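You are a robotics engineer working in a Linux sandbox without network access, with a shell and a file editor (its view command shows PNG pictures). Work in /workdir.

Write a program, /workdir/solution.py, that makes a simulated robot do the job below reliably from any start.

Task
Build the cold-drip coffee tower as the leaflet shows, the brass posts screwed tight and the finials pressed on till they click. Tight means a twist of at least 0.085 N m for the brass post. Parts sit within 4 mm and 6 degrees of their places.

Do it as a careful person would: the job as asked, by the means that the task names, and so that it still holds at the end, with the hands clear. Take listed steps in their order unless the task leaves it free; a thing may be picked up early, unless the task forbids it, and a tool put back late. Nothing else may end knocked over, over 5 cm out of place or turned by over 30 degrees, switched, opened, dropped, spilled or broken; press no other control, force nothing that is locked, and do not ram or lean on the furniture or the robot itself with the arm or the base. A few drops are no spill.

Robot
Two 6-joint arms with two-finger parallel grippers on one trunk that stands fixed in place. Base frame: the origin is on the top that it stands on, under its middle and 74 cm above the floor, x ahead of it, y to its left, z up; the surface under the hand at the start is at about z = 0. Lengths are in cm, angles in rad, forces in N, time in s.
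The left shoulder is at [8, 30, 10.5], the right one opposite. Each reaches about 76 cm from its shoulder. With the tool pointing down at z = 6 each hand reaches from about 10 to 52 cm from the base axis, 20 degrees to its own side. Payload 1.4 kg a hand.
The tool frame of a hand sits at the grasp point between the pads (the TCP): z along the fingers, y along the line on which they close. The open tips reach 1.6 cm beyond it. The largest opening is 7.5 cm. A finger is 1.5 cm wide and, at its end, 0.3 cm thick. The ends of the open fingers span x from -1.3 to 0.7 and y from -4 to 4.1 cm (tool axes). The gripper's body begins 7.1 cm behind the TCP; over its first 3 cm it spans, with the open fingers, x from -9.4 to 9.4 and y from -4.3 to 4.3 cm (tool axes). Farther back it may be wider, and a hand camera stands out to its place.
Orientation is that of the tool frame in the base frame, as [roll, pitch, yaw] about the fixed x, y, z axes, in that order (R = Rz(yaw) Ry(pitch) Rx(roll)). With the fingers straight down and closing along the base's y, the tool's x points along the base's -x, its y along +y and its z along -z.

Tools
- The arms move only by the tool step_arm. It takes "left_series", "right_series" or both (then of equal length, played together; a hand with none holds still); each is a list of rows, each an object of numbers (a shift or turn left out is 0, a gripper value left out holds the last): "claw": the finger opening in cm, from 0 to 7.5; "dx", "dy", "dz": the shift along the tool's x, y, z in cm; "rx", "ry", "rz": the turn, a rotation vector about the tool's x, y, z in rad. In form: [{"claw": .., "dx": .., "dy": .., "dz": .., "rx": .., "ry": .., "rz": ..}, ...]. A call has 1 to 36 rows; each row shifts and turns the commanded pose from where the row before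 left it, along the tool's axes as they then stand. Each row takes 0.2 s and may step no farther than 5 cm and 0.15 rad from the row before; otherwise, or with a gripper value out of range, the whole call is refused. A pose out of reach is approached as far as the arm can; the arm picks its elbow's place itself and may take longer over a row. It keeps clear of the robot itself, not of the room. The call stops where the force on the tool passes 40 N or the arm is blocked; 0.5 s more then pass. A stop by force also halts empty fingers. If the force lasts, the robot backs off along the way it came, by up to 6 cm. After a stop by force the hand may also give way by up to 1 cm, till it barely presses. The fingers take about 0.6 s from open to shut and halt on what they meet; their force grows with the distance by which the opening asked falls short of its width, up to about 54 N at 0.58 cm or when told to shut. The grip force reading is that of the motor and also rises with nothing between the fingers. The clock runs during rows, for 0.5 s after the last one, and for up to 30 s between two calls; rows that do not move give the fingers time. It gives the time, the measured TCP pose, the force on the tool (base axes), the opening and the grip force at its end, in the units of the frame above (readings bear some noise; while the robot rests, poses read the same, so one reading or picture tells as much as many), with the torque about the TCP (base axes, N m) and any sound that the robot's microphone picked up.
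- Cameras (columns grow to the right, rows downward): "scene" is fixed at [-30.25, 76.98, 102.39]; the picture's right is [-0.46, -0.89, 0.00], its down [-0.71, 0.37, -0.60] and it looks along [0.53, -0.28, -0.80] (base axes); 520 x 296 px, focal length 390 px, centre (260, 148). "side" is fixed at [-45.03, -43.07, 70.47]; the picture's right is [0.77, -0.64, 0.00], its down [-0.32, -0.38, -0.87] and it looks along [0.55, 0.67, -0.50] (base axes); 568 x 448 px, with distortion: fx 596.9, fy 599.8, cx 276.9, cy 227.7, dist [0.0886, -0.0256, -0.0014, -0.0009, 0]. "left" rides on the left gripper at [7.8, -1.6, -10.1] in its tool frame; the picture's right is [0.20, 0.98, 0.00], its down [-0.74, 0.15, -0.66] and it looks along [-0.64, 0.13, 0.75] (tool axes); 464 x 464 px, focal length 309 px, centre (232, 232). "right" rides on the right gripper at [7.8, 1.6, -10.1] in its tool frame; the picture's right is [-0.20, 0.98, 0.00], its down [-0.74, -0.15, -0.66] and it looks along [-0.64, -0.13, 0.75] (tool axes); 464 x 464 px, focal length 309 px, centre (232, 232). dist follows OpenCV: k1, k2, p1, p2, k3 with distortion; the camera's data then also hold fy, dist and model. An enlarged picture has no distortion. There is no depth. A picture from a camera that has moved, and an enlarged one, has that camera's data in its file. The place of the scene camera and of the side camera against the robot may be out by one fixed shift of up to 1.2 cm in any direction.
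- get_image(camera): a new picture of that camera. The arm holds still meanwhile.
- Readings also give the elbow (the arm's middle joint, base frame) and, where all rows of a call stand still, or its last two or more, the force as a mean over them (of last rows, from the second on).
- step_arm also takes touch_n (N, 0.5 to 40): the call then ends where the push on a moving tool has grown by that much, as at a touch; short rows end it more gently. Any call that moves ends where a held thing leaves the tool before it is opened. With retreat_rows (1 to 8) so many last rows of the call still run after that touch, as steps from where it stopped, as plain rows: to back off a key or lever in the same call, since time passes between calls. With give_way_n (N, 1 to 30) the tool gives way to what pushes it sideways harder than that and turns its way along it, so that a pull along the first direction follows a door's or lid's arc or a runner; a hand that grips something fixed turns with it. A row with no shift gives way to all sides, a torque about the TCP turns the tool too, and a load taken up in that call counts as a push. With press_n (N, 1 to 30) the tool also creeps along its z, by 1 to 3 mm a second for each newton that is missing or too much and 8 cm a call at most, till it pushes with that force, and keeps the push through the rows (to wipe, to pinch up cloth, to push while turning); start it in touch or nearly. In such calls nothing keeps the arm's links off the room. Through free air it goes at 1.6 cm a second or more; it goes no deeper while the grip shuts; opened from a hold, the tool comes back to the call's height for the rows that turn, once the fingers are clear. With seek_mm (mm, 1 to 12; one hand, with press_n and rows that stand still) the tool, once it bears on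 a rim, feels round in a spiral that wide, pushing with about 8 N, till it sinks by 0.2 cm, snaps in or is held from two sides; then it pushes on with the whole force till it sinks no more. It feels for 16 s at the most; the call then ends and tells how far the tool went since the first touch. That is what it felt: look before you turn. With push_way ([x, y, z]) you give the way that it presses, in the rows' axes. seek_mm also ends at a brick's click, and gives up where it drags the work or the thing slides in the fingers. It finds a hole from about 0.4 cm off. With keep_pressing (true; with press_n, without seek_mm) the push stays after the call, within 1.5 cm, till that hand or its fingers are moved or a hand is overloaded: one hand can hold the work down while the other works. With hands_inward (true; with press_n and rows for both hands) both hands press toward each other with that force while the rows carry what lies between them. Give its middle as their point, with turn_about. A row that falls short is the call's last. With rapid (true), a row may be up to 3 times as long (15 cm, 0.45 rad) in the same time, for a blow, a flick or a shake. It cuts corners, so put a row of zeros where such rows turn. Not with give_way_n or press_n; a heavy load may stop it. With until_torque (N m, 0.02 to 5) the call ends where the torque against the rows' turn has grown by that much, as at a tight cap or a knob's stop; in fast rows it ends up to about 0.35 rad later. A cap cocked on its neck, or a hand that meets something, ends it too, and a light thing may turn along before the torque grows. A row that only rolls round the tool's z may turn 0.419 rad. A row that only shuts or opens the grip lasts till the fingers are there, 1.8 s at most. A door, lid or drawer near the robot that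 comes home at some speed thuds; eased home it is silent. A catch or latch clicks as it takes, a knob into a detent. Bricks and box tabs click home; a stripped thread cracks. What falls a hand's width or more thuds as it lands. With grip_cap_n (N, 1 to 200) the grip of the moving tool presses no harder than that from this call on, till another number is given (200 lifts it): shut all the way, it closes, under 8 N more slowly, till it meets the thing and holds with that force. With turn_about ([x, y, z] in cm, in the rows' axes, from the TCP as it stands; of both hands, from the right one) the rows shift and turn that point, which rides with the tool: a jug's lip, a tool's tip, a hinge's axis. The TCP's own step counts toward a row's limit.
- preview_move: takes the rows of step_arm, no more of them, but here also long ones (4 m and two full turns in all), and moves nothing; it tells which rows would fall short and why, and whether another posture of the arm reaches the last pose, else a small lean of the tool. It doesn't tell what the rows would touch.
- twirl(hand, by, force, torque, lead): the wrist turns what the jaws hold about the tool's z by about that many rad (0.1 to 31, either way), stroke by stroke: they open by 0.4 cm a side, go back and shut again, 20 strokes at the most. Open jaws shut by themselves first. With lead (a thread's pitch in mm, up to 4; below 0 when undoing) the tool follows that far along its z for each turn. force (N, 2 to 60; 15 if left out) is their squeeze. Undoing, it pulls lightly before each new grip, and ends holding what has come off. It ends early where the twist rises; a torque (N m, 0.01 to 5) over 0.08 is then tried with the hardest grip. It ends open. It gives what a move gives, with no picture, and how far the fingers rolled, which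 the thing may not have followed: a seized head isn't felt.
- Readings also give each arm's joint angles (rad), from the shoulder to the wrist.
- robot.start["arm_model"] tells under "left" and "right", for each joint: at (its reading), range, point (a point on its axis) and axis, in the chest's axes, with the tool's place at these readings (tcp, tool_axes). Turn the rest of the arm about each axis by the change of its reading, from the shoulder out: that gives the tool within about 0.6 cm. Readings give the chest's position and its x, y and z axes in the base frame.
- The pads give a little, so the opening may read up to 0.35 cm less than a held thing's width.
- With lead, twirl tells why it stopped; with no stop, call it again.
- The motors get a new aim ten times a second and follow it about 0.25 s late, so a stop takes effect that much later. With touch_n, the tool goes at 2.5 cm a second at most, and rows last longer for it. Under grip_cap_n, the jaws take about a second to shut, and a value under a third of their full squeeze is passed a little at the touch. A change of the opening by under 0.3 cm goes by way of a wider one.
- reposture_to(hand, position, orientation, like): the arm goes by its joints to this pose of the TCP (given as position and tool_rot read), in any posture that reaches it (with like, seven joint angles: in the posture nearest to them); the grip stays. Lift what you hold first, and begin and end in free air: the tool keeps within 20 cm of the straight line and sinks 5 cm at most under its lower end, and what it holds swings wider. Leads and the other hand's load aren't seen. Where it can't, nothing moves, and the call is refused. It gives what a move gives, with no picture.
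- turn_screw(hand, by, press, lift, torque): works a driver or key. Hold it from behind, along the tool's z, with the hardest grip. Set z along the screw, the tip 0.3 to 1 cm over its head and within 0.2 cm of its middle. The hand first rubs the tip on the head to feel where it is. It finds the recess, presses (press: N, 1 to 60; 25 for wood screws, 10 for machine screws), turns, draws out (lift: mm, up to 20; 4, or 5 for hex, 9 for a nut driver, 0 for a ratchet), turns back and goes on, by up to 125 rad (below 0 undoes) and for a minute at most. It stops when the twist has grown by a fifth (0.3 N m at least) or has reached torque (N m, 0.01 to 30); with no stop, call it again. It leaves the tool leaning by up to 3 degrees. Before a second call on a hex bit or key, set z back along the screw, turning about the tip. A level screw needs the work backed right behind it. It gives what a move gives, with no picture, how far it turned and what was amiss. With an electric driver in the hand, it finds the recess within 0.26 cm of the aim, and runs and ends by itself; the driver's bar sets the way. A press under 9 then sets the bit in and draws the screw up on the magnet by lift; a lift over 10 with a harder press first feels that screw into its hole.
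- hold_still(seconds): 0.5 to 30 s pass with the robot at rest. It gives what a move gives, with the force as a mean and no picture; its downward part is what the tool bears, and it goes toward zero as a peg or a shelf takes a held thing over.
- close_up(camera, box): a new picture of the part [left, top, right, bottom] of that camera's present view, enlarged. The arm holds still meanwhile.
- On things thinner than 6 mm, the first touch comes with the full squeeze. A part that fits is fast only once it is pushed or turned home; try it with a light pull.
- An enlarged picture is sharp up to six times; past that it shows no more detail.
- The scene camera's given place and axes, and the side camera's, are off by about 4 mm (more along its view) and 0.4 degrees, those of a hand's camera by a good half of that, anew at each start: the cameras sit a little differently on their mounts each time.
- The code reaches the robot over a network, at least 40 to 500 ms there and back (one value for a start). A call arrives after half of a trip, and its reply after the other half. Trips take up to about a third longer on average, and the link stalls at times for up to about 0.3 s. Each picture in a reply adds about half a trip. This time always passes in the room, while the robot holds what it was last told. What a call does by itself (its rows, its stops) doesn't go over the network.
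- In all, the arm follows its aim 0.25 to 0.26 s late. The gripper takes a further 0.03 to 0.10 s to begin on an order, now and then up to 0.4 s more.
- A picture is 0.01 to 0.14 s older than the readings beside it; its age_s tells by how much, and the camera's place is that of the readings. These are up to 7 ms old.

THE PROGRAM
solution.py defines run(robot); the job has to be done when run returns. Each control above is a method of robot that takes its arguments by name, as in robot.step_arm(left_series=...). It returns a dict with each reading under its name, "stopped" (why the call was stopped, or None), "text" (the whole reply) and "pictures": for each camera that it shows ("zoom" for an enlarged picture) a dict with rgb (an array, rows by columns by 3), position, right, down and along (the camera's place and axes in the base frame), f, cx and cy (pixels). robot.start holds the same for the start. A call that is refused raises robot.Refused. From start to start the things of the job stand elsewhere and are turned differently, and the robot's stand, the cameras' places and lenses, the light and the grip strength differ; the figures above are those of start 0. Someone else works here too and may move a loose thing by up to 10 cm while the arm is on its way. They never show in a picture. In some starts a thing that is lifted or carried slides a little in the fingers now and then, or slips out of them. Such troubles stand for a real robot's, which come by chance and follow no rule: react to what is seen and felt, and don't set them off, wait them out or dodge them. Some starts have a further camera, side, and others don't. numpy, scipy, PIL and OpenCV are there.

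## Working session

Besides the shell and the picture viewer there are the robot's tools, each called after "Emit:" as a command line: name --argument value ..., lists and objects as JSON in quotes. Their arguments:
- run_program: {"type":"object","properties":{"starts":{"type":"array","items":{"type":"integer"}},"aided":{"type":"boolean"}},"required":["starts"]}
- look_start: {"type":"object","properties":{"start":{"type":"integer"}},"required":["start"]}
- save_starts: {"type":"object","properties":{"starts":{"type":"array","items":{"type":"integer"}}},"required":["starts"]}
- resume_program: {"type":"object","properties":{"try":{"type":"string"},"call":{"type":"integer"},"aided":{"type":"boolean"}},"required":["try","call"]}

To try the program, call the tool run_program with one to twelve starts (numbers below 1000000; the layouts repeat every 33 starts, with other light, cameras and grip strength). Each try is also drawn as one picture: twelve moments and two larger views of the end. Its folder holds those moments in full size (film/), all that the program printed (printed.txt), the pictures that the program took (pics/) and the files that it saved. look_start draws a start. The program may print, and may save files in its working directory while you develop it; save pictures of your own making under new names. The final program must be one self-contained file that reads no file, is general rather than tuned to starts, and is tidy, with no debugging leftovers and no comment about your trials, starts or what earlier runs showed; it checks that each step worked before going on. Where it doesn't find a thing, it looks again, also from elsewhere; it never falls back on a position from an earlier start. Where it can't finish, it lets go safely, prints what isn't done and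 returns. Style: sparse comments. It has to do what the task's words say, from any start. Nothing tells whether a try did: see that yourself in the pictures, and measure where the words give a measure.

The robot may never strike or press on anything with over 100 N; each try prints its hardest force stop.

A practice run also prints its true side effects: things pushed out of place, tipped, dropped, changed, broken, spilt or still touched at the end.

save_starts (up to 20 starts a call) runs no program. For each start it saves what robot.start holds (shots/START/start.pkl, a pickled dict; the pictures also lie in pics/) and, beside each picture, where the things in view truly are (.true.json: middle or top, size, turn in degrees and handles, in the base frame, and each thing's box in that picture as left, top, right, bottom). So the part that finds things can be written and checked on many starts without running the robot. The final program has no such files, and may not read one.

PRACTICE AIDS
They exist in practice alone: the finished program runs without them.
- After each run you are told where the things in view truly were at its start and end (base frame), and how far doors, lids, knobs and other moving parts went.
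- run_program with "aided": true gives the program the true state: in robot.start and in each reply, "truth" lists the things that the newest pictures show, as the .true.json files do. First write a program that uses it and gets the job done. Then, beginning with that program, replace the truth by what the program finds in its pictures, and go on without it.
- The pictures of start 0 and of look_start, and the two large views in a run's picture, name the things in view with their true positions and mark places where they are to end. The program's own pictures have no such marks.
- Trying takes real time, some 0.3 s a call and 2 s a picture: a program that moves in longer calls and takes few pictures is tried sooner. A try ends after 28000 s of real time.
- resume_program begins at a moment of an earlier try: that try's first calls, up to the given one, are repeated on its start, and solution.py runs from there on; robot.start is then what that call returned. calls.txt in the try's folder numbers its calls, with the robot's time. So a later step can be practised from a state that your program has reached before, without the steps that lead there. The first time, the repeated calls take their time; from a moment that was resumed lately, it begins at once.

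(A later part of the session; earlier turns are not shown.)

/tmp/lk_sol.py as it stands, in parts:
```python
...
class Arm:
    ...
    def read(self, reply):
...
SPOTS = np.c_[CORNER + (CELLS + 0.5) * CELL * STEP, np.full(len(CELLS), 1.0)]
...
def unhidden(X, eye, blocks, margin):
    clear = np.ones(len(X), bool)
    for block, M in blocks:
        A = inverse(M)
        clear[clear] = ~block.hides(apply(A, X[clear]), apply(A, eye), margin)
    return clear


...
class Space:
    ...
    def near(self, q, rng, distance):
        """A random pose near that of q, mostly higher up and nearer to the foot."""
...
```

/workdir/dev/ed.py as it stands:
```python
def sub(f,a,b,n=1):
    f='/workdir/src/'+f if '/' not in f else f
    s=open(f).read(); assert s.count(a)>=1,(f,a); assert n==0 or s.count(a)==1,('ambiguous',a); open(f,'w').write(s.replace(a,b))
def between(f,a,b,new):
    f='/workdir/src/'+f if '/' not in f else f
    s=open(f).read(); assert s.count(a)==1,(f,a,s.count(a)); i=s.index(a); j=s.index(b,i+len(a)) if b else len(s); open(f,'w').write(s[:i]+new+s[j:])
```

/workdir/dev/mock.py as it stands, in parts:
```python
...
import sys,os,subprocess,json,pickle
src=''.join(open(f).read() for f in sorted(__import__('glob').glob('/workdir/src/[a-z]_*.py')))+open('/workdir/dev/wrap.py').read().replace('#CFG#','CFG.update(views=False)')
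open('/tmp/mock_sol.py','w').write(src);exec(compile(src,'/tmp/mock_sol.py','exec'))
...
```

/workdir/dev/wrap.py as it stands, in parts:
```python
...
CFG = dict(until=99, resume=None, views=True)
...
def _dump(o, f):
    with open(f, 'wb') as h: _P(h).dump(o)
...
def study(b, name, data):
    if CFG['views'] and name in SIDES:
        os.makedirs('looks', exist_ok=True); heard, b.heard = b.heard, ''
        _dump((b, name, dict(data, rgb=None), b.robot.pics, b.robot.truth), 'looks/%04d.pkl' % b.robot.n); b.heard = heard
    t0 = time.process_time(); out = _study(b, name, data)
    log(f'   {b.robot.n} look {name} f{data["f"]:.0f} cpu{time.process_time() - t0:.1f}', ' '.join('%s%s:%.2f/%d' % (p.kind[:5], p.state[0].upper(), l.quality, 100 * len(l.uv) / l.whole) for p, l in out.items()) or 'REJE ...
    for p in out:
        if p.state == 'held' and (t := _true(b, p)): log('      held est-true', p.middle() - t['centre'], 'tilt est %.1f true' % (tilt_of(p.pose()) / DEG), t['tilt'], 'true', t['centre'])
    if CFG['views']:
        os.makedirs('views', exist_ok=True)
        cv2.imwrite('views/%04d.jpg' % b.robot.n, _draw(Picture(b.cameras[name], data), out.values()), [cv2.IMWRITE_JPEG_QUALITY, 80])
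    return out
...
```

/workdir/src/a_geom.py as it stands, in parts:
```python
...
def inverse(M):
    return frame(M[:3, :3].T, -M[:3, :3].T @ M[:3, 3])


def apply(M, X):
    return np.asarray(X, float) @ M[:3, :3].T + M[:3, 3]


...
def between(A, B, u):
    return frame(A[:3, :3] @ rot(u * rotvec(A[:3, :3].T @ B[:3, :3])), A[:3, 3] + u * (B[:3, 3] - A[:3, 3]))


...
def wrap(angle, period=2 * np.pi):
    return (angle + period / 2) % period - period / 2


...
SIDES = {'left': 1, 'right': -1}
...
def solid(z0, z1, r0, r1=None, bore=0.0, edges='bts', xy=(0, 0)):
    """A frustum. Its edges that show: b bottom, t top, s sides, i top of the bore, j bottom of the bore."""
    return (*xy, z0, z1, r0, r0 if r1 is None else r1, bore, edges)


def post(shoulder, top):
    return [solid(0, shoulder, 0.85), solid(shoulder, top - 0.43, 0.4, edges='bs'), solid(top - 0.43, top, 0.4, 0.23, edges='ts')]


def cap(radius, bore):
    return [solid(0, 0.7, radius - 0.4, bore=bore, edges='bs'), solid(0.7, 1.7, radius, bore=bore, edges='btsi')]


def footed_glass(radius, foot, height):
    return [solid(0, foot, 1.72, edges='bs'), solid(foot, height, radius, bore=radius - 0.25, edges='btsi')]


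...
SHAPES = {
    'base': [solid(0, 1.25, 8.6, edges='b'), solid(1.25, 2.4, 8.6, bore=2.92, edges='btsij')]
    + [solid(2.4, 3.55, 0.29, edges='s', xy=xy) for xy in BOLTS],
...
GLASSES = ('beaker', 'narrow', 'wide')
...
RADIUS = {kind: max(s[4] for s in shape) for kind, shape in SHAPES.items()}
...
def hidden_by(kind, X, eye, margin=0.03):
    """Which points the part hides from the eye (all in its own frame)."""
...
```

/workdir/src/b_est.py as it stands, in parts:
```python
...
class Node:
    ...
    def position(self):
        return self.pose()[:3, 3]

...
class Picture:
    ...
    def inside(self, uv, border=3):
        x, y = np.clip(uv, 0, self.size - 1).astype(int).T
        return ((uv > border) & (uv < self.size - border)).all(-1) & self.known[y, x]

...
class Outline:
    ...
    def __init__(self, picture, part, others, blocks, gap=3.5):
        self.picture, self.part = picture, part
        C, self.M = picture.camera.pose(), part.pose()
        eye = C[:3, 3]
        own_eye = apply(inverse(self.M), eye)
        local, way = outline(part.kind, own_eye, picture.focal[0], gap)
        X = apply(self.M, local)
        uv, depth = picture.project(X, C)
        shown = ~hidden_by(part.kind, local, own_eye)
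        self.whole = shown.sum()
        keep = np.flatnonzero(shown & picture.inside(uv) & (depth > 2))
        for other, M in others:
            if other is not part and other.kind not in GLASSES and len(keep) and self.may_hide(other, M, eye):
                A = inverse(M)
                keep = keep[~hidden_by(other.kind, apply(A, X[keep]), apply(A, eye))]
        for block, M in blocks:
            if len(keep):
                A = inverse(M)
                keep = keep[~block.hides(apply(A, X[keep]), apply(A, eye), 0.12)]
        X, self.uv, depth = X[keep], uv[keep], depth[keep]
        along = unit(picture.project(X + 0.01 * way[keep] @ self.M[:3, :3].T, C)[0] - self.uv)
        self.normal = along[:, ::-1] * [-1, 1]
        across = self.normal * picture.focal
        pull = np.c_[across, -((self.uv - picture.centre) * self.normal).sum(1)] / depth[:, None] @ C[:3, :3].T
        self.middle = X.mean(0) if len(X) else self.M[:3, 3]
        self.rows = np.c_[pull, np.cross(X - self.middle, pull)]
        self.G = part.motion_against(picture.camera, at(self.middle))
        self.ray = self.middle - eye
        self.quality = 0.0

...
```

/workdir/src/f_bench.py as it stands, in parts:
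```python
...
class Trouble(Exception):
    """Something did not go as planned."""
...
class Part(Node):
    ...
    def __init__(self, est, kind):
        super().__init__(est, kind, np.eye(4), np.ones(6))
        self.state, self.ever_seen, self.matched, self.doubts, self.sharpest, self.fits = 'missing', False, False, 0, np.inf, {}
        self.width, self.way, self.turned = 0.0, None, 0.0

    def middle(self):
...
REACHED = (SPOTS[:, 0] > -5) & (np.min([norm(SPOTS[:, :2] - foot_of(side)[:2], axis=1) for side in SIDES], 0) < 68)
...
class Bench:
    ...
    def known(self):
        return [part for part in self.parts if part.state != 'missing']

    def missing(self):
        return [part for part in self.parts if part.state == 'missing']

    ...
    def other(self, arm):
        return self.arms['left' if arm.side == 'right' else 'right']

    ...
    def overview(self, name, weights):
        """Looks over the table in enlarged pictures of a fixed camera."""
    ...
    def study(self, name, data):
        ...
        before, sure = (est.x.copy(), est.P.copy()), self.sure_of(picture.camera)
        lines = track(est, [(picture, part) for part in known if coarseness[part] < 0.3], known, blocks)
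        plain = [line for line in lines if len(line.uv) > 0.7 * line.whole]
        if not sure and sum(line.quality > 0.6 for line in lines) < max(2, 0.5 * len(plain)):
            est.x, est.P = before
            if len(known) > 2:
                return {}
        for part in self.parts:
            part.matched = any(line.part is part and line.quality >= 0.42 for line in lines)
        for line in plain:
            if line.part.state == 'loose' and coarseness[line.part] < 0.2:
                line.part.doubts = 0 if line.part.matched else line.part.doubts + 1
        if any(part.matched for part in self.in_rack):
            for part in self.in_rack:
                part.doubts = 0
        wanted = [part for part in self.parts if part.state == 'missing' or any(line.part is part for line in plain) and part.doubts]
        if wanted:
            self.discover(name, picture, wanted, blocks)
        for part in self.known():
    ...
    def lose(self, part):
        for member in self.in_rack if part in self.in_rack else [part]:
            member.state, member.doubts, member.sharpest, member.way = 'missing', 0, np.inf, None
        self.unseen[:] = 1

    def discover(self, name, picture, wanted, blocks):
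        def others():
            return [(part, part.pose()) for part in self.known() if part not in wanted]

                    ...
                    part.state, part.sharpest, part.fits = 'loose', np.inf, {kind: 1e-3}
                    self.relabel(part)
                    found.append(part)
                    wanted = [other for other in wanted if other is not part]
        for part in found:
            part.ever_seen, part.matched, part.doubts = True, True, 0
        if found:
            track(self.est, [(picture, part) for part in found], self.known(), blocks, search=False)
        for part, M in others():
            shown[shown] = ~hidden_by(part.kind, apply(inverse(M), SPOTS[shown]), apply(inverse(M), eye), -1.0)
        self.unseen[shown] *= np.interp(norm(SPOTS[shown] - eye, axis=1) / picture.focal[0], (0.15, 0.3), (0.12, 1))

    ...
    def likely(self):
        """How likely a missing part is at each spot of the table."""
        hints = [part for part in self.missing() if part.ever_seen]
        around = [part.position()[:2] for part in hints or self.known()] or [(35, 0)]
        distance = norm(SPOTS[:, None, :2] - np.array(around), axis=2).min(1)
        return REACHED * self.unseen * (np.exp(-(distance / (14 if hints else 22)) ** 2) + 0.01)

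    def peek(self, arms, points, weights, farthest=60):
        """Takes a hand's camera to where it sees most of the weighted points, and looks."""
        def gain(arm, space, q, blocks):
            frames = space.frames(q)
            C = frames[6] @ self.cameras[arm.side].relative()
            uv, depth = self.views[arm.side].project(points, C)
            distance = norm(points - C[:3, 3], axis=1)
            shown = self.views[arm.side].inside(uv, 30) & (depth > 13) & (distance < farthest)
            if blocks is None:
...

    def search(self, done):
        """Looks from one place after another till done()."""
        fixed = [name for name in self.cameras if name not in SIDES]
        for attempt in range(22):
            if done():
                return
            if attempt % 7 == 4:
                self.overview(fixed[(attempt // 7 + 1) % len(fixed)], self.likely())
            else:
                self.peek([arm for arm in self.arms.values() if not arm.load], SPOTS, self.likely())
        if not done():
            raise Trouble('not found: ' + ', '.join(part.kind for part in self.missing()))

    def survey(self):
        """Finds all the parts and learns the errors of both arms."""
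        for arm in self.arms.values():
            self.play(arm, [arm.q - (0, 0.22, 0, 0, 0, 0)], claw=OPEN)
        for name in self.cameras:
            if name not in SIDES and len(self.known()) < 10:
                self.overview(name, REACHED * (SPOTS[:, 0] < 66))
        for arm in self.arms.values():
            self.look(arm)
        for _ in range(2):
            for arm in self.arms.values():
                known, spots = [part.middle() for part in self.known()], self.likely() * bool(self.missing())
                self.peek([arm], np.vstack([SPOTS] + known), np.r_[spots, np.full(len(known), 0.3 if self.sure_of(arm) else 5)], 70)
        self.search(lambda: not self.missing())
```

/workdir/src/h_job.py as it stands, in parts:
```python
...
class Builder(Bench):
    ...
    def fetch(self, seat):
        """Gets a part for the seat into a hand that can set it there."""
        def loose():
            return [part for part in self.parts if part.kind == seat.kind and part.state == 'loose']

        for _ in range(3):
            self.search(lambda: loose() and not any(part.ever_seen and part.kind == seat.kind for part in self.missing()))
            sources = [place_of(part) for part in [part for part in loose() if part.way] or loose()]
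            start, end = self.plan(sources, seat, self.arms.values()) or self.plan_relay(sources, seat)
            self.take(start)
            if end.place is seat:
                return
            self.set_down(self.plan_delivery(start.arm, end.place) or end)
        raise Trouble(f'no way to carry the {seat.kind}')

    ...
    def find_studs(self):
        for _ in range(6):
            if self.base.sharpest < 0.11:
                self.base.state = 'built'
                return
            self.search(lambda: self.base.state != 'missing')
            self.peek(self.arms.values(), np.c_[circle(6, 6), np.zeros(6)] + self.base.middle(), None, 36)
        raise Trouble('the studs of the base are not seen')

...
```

View /workdir/my/a.png

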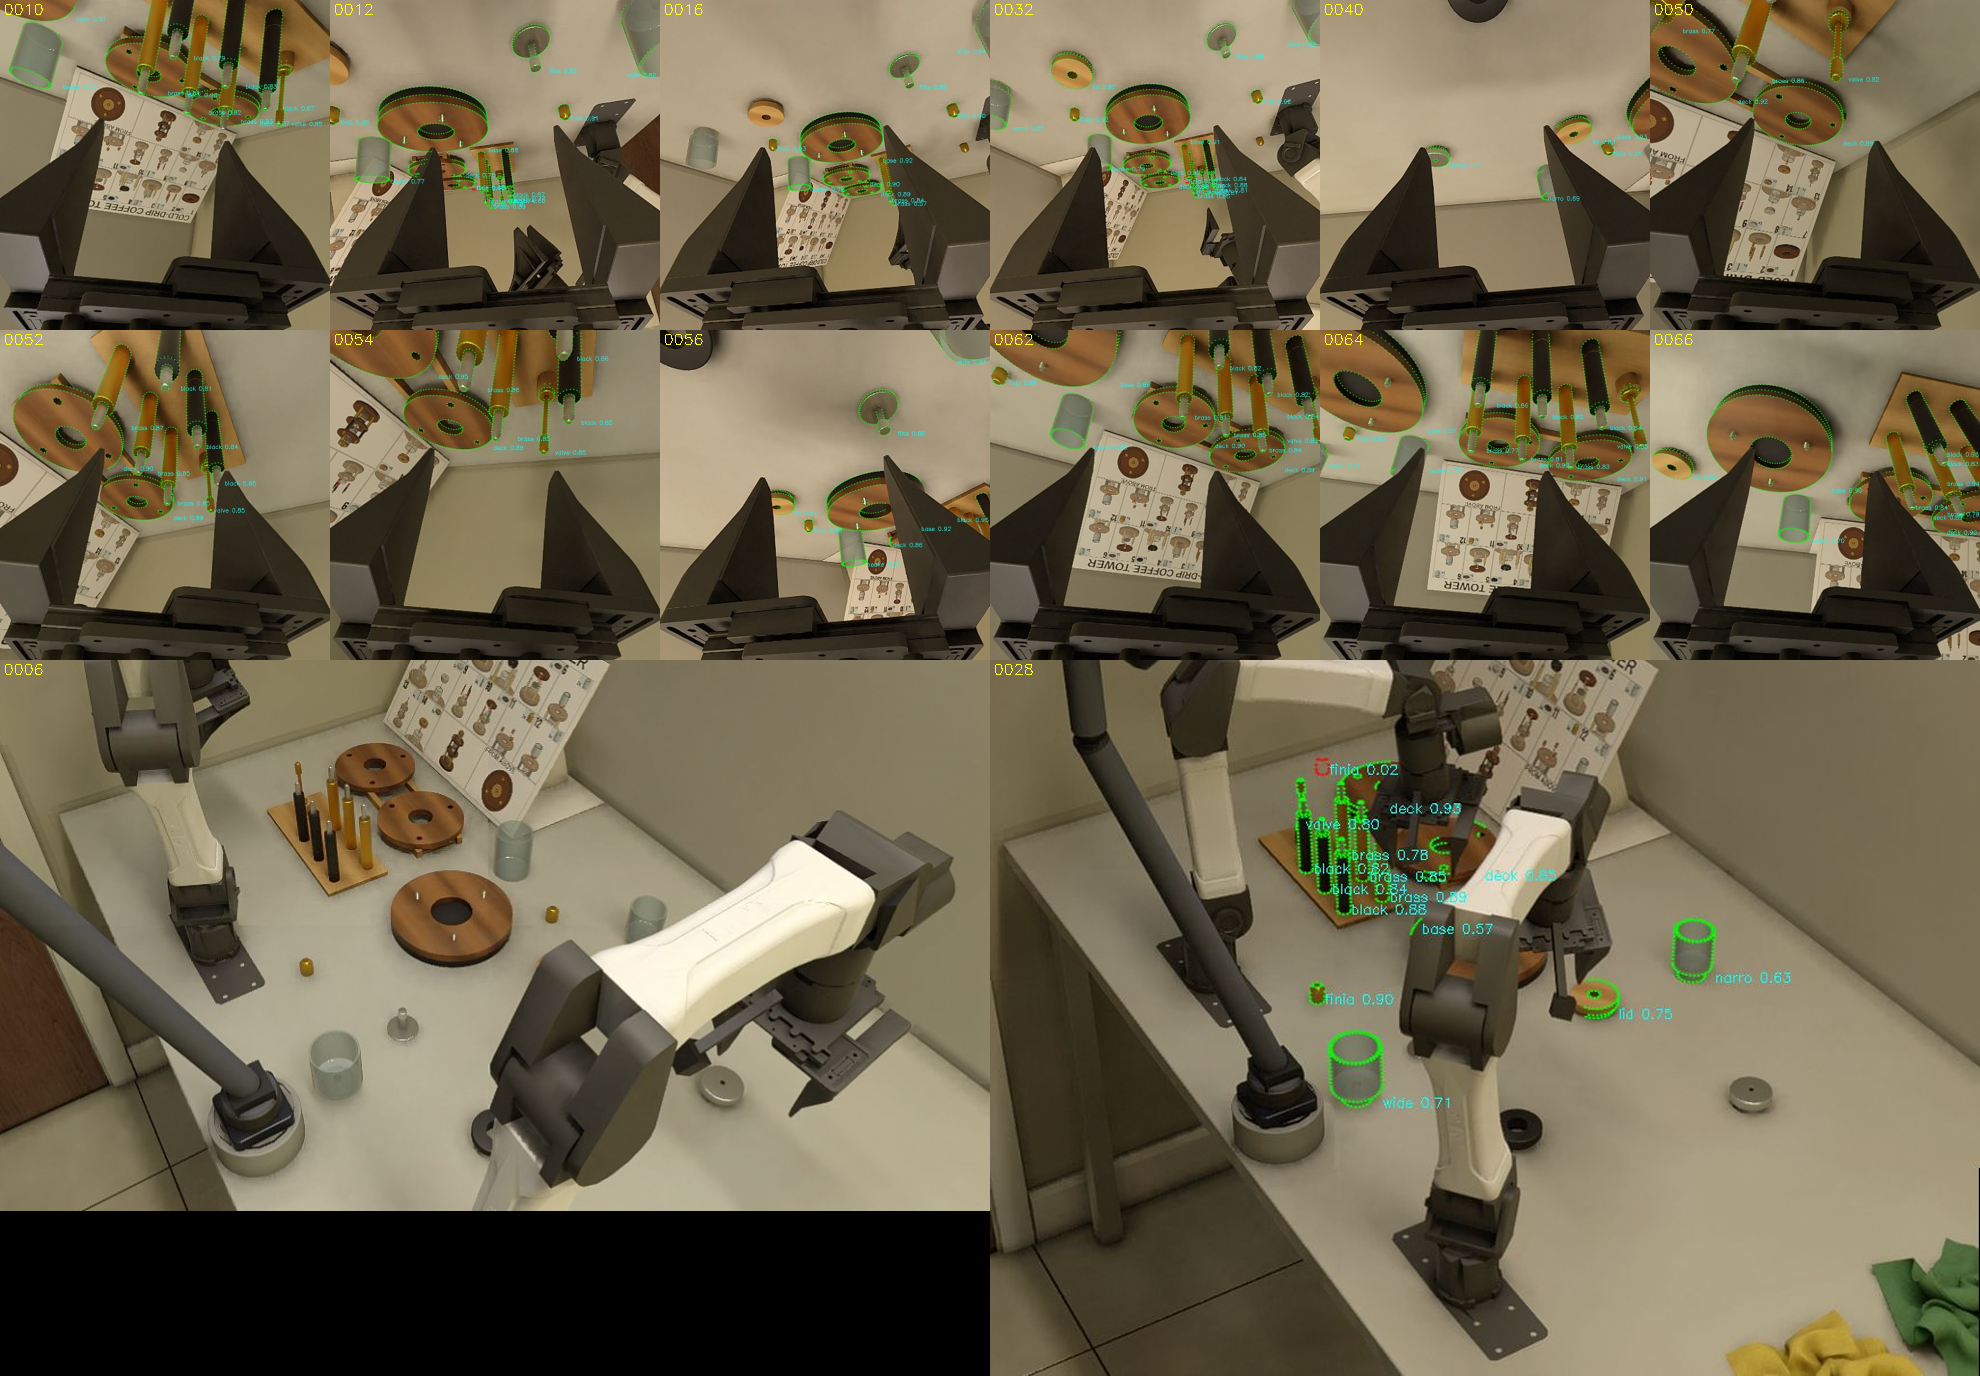

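```bash
cd /workdir; python - <<'E'
exec(open('/workdir/dev/ed.py').read())
sub('a_geom.py',"return [solid(0, foot, 1.72, edges='bs'), solid(foot,","return [solid(0, 0.3, 1.72, 1.9, edges='b'), solid(0.3, foot, 1.9, edges='s'),\n            solid(foot,")
sub('a_geom.py',"solid(shoulder, top - 0.43, 0.4, edges='bs')","solid(shoulder, top - 0.43, 0.4, edges='s')")
sub('a_geom.py',"solid(1.25, 2.4, 8.6, bore=2.92, edges='btsij')","solid(1.25, 2.4, 8.6, bore=2.92, edges='btsi')")
sub('a_geom.py',"return [solid(0, 0.7, radius - 0.4, bore=bore, edges='bs'),","return [solid(0, 0.7, radius - 0.47, radius - 0.33, bore=bore, edges='bs'),")
sub('b_est.py',"if other is not part and other.kind not in GLASSES and len(keep)","if other is not part and len(keep)")
sub('f_bench.py',"""        self.width, self.way, self.turned = 0.0, None, 0.0
""","""        self.width, self.way, self.turned, self.sightings = 0.0, None, 0.0, 0
""")
sub('f_bench.py',"""            part.matched = any(line.part is part and line.quality >= 0.42 for line in lines)
""","""            part.matched = any(line.part is part and line.quality >= 0.42 for line in lines)
            part.sightings += part.matched
""")
sub('f_bench.py',"""            member.state, member.doubts, member.sharpest, member.way = 'missing', 0, np.inf, None
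        self.unseen[:] = 1
""","""            member.state, member.doubts, member.sharpest, member.way = 'missing', 0, np.inf, None
            member.ever_seen = member.sightings > 1
        self.unseen = np.maximum(self.unseen, 1 if part.ever_seen else 0.3)
""")
sub('f_bench.py',"""        for part, M in others():
            shown[shown] = ~hidden_by(part.kind, apply(inverse(M), SPOTS[shown]), apply(inverse(M), eye), -1.0)
""","""        self.unseen[shown] *= 0.6
        shown &= picture.inside(uv, 3 * picture.focal[0] / np.maximum(depth[:, None], 5))
        shown[shown] = unhidden(SPOTS[shown], eye, blocks, 2.5)
        for part, M in others():
            shown[shown] = ~hidden_by(part.kind, apply(inverse(M), SPOTS[shown]), apply(inverse(M), eye), -1.0)
""")
between('f_bench.py',"        hints = [part for part in self.missing() if part.ever_seen]","    def peek(","""        def near(parts, reach):
            around = np.array([part.position()[:2] for part in parts] or [(35, 0)])
            weights = REACHED * (np.exp(-(norm(SPOTS[:, None, :2] - around, axis=2).min(1) / reach) ** 2) + 0.01)
            return weights / weights.sum()

        weights = sum(near([part], 14) if part.ever_seen else near(self.known(), 22) for part in self.missing() or [self.base])
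        for part in self.known():
            weights *= norm((SPOTS - part.position())[:, :2], axis=1) > RADIUS[part.kind] + 2 * (part in self.in_rack) + 1
        return 200 * weights * self.unseen

""")
between('f_bench.py',"    def search(self, done):","    def survey(",'''    def search(self, done, patience=26):
        """Looks from one place after another till done(). Tells whether it came to that."""
        fixed = [name for name in self.cameras if name not in SIDES]
        for attempt in range(patience):
            if done():
                return True
            if attempt % 6 == 4:
                self.overview(fixed[(attempt // 6 + 1) % len(fixed)], self.likely())
            else:
                self.peek([arm for arm in self.arms.values() if not arm.load], SPOTS, self.likely())
        return done()

''')
sub('f_bench.py',"        self.search(lambda: not self.missing())","        self.search(lambda: not self.missing(), 14)")
sub('h_job.py',"""            self.search(lambda: loose() and not any(part.ever_seen and part.kind == seat.kind for part in self.missing()))
""","""            self.search(lambda: not any(part.ever_seen and part.kind == seat.kind for part in self.missing()), 10)
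            if not self.search(loose):
                raise Trouble(f'the {seat.kind} is not found')
""")
sub('h_job.py',"""            self.search(lambda: self.base.state != 'missing')
            self.peek(self.arms.values(), np.c_""","""            if not self.search(lambda: self.base.state != 'missing'):
                break
            self.peek(self.arms.values(), np.c_""")
sub('dev/wrap.py',"""    if CFG['views'] and name in SIDES:
        os.makedirs('looks', exist_ok=True); heard, b.heard = b.heard, ''
        _dump((b, name, dict(data, rgb=None),""","""    if CFG['views']:
        os.makedirs('looks', exist_ok=True); heard, b.heard = b.heard, ''
        _dump((b, name, dict(data, rgb=None) if name in SIDES else data,""")
E
export OMP_NUM_THREADS=1; time python dev/mock.py 0; python dev/mk.py
```

```text
0 steps 19 calls 484 pics 86 cpu 30
2111 lines
real	0m29.931s
user	0m29.627s
sys	0m0.280s
```

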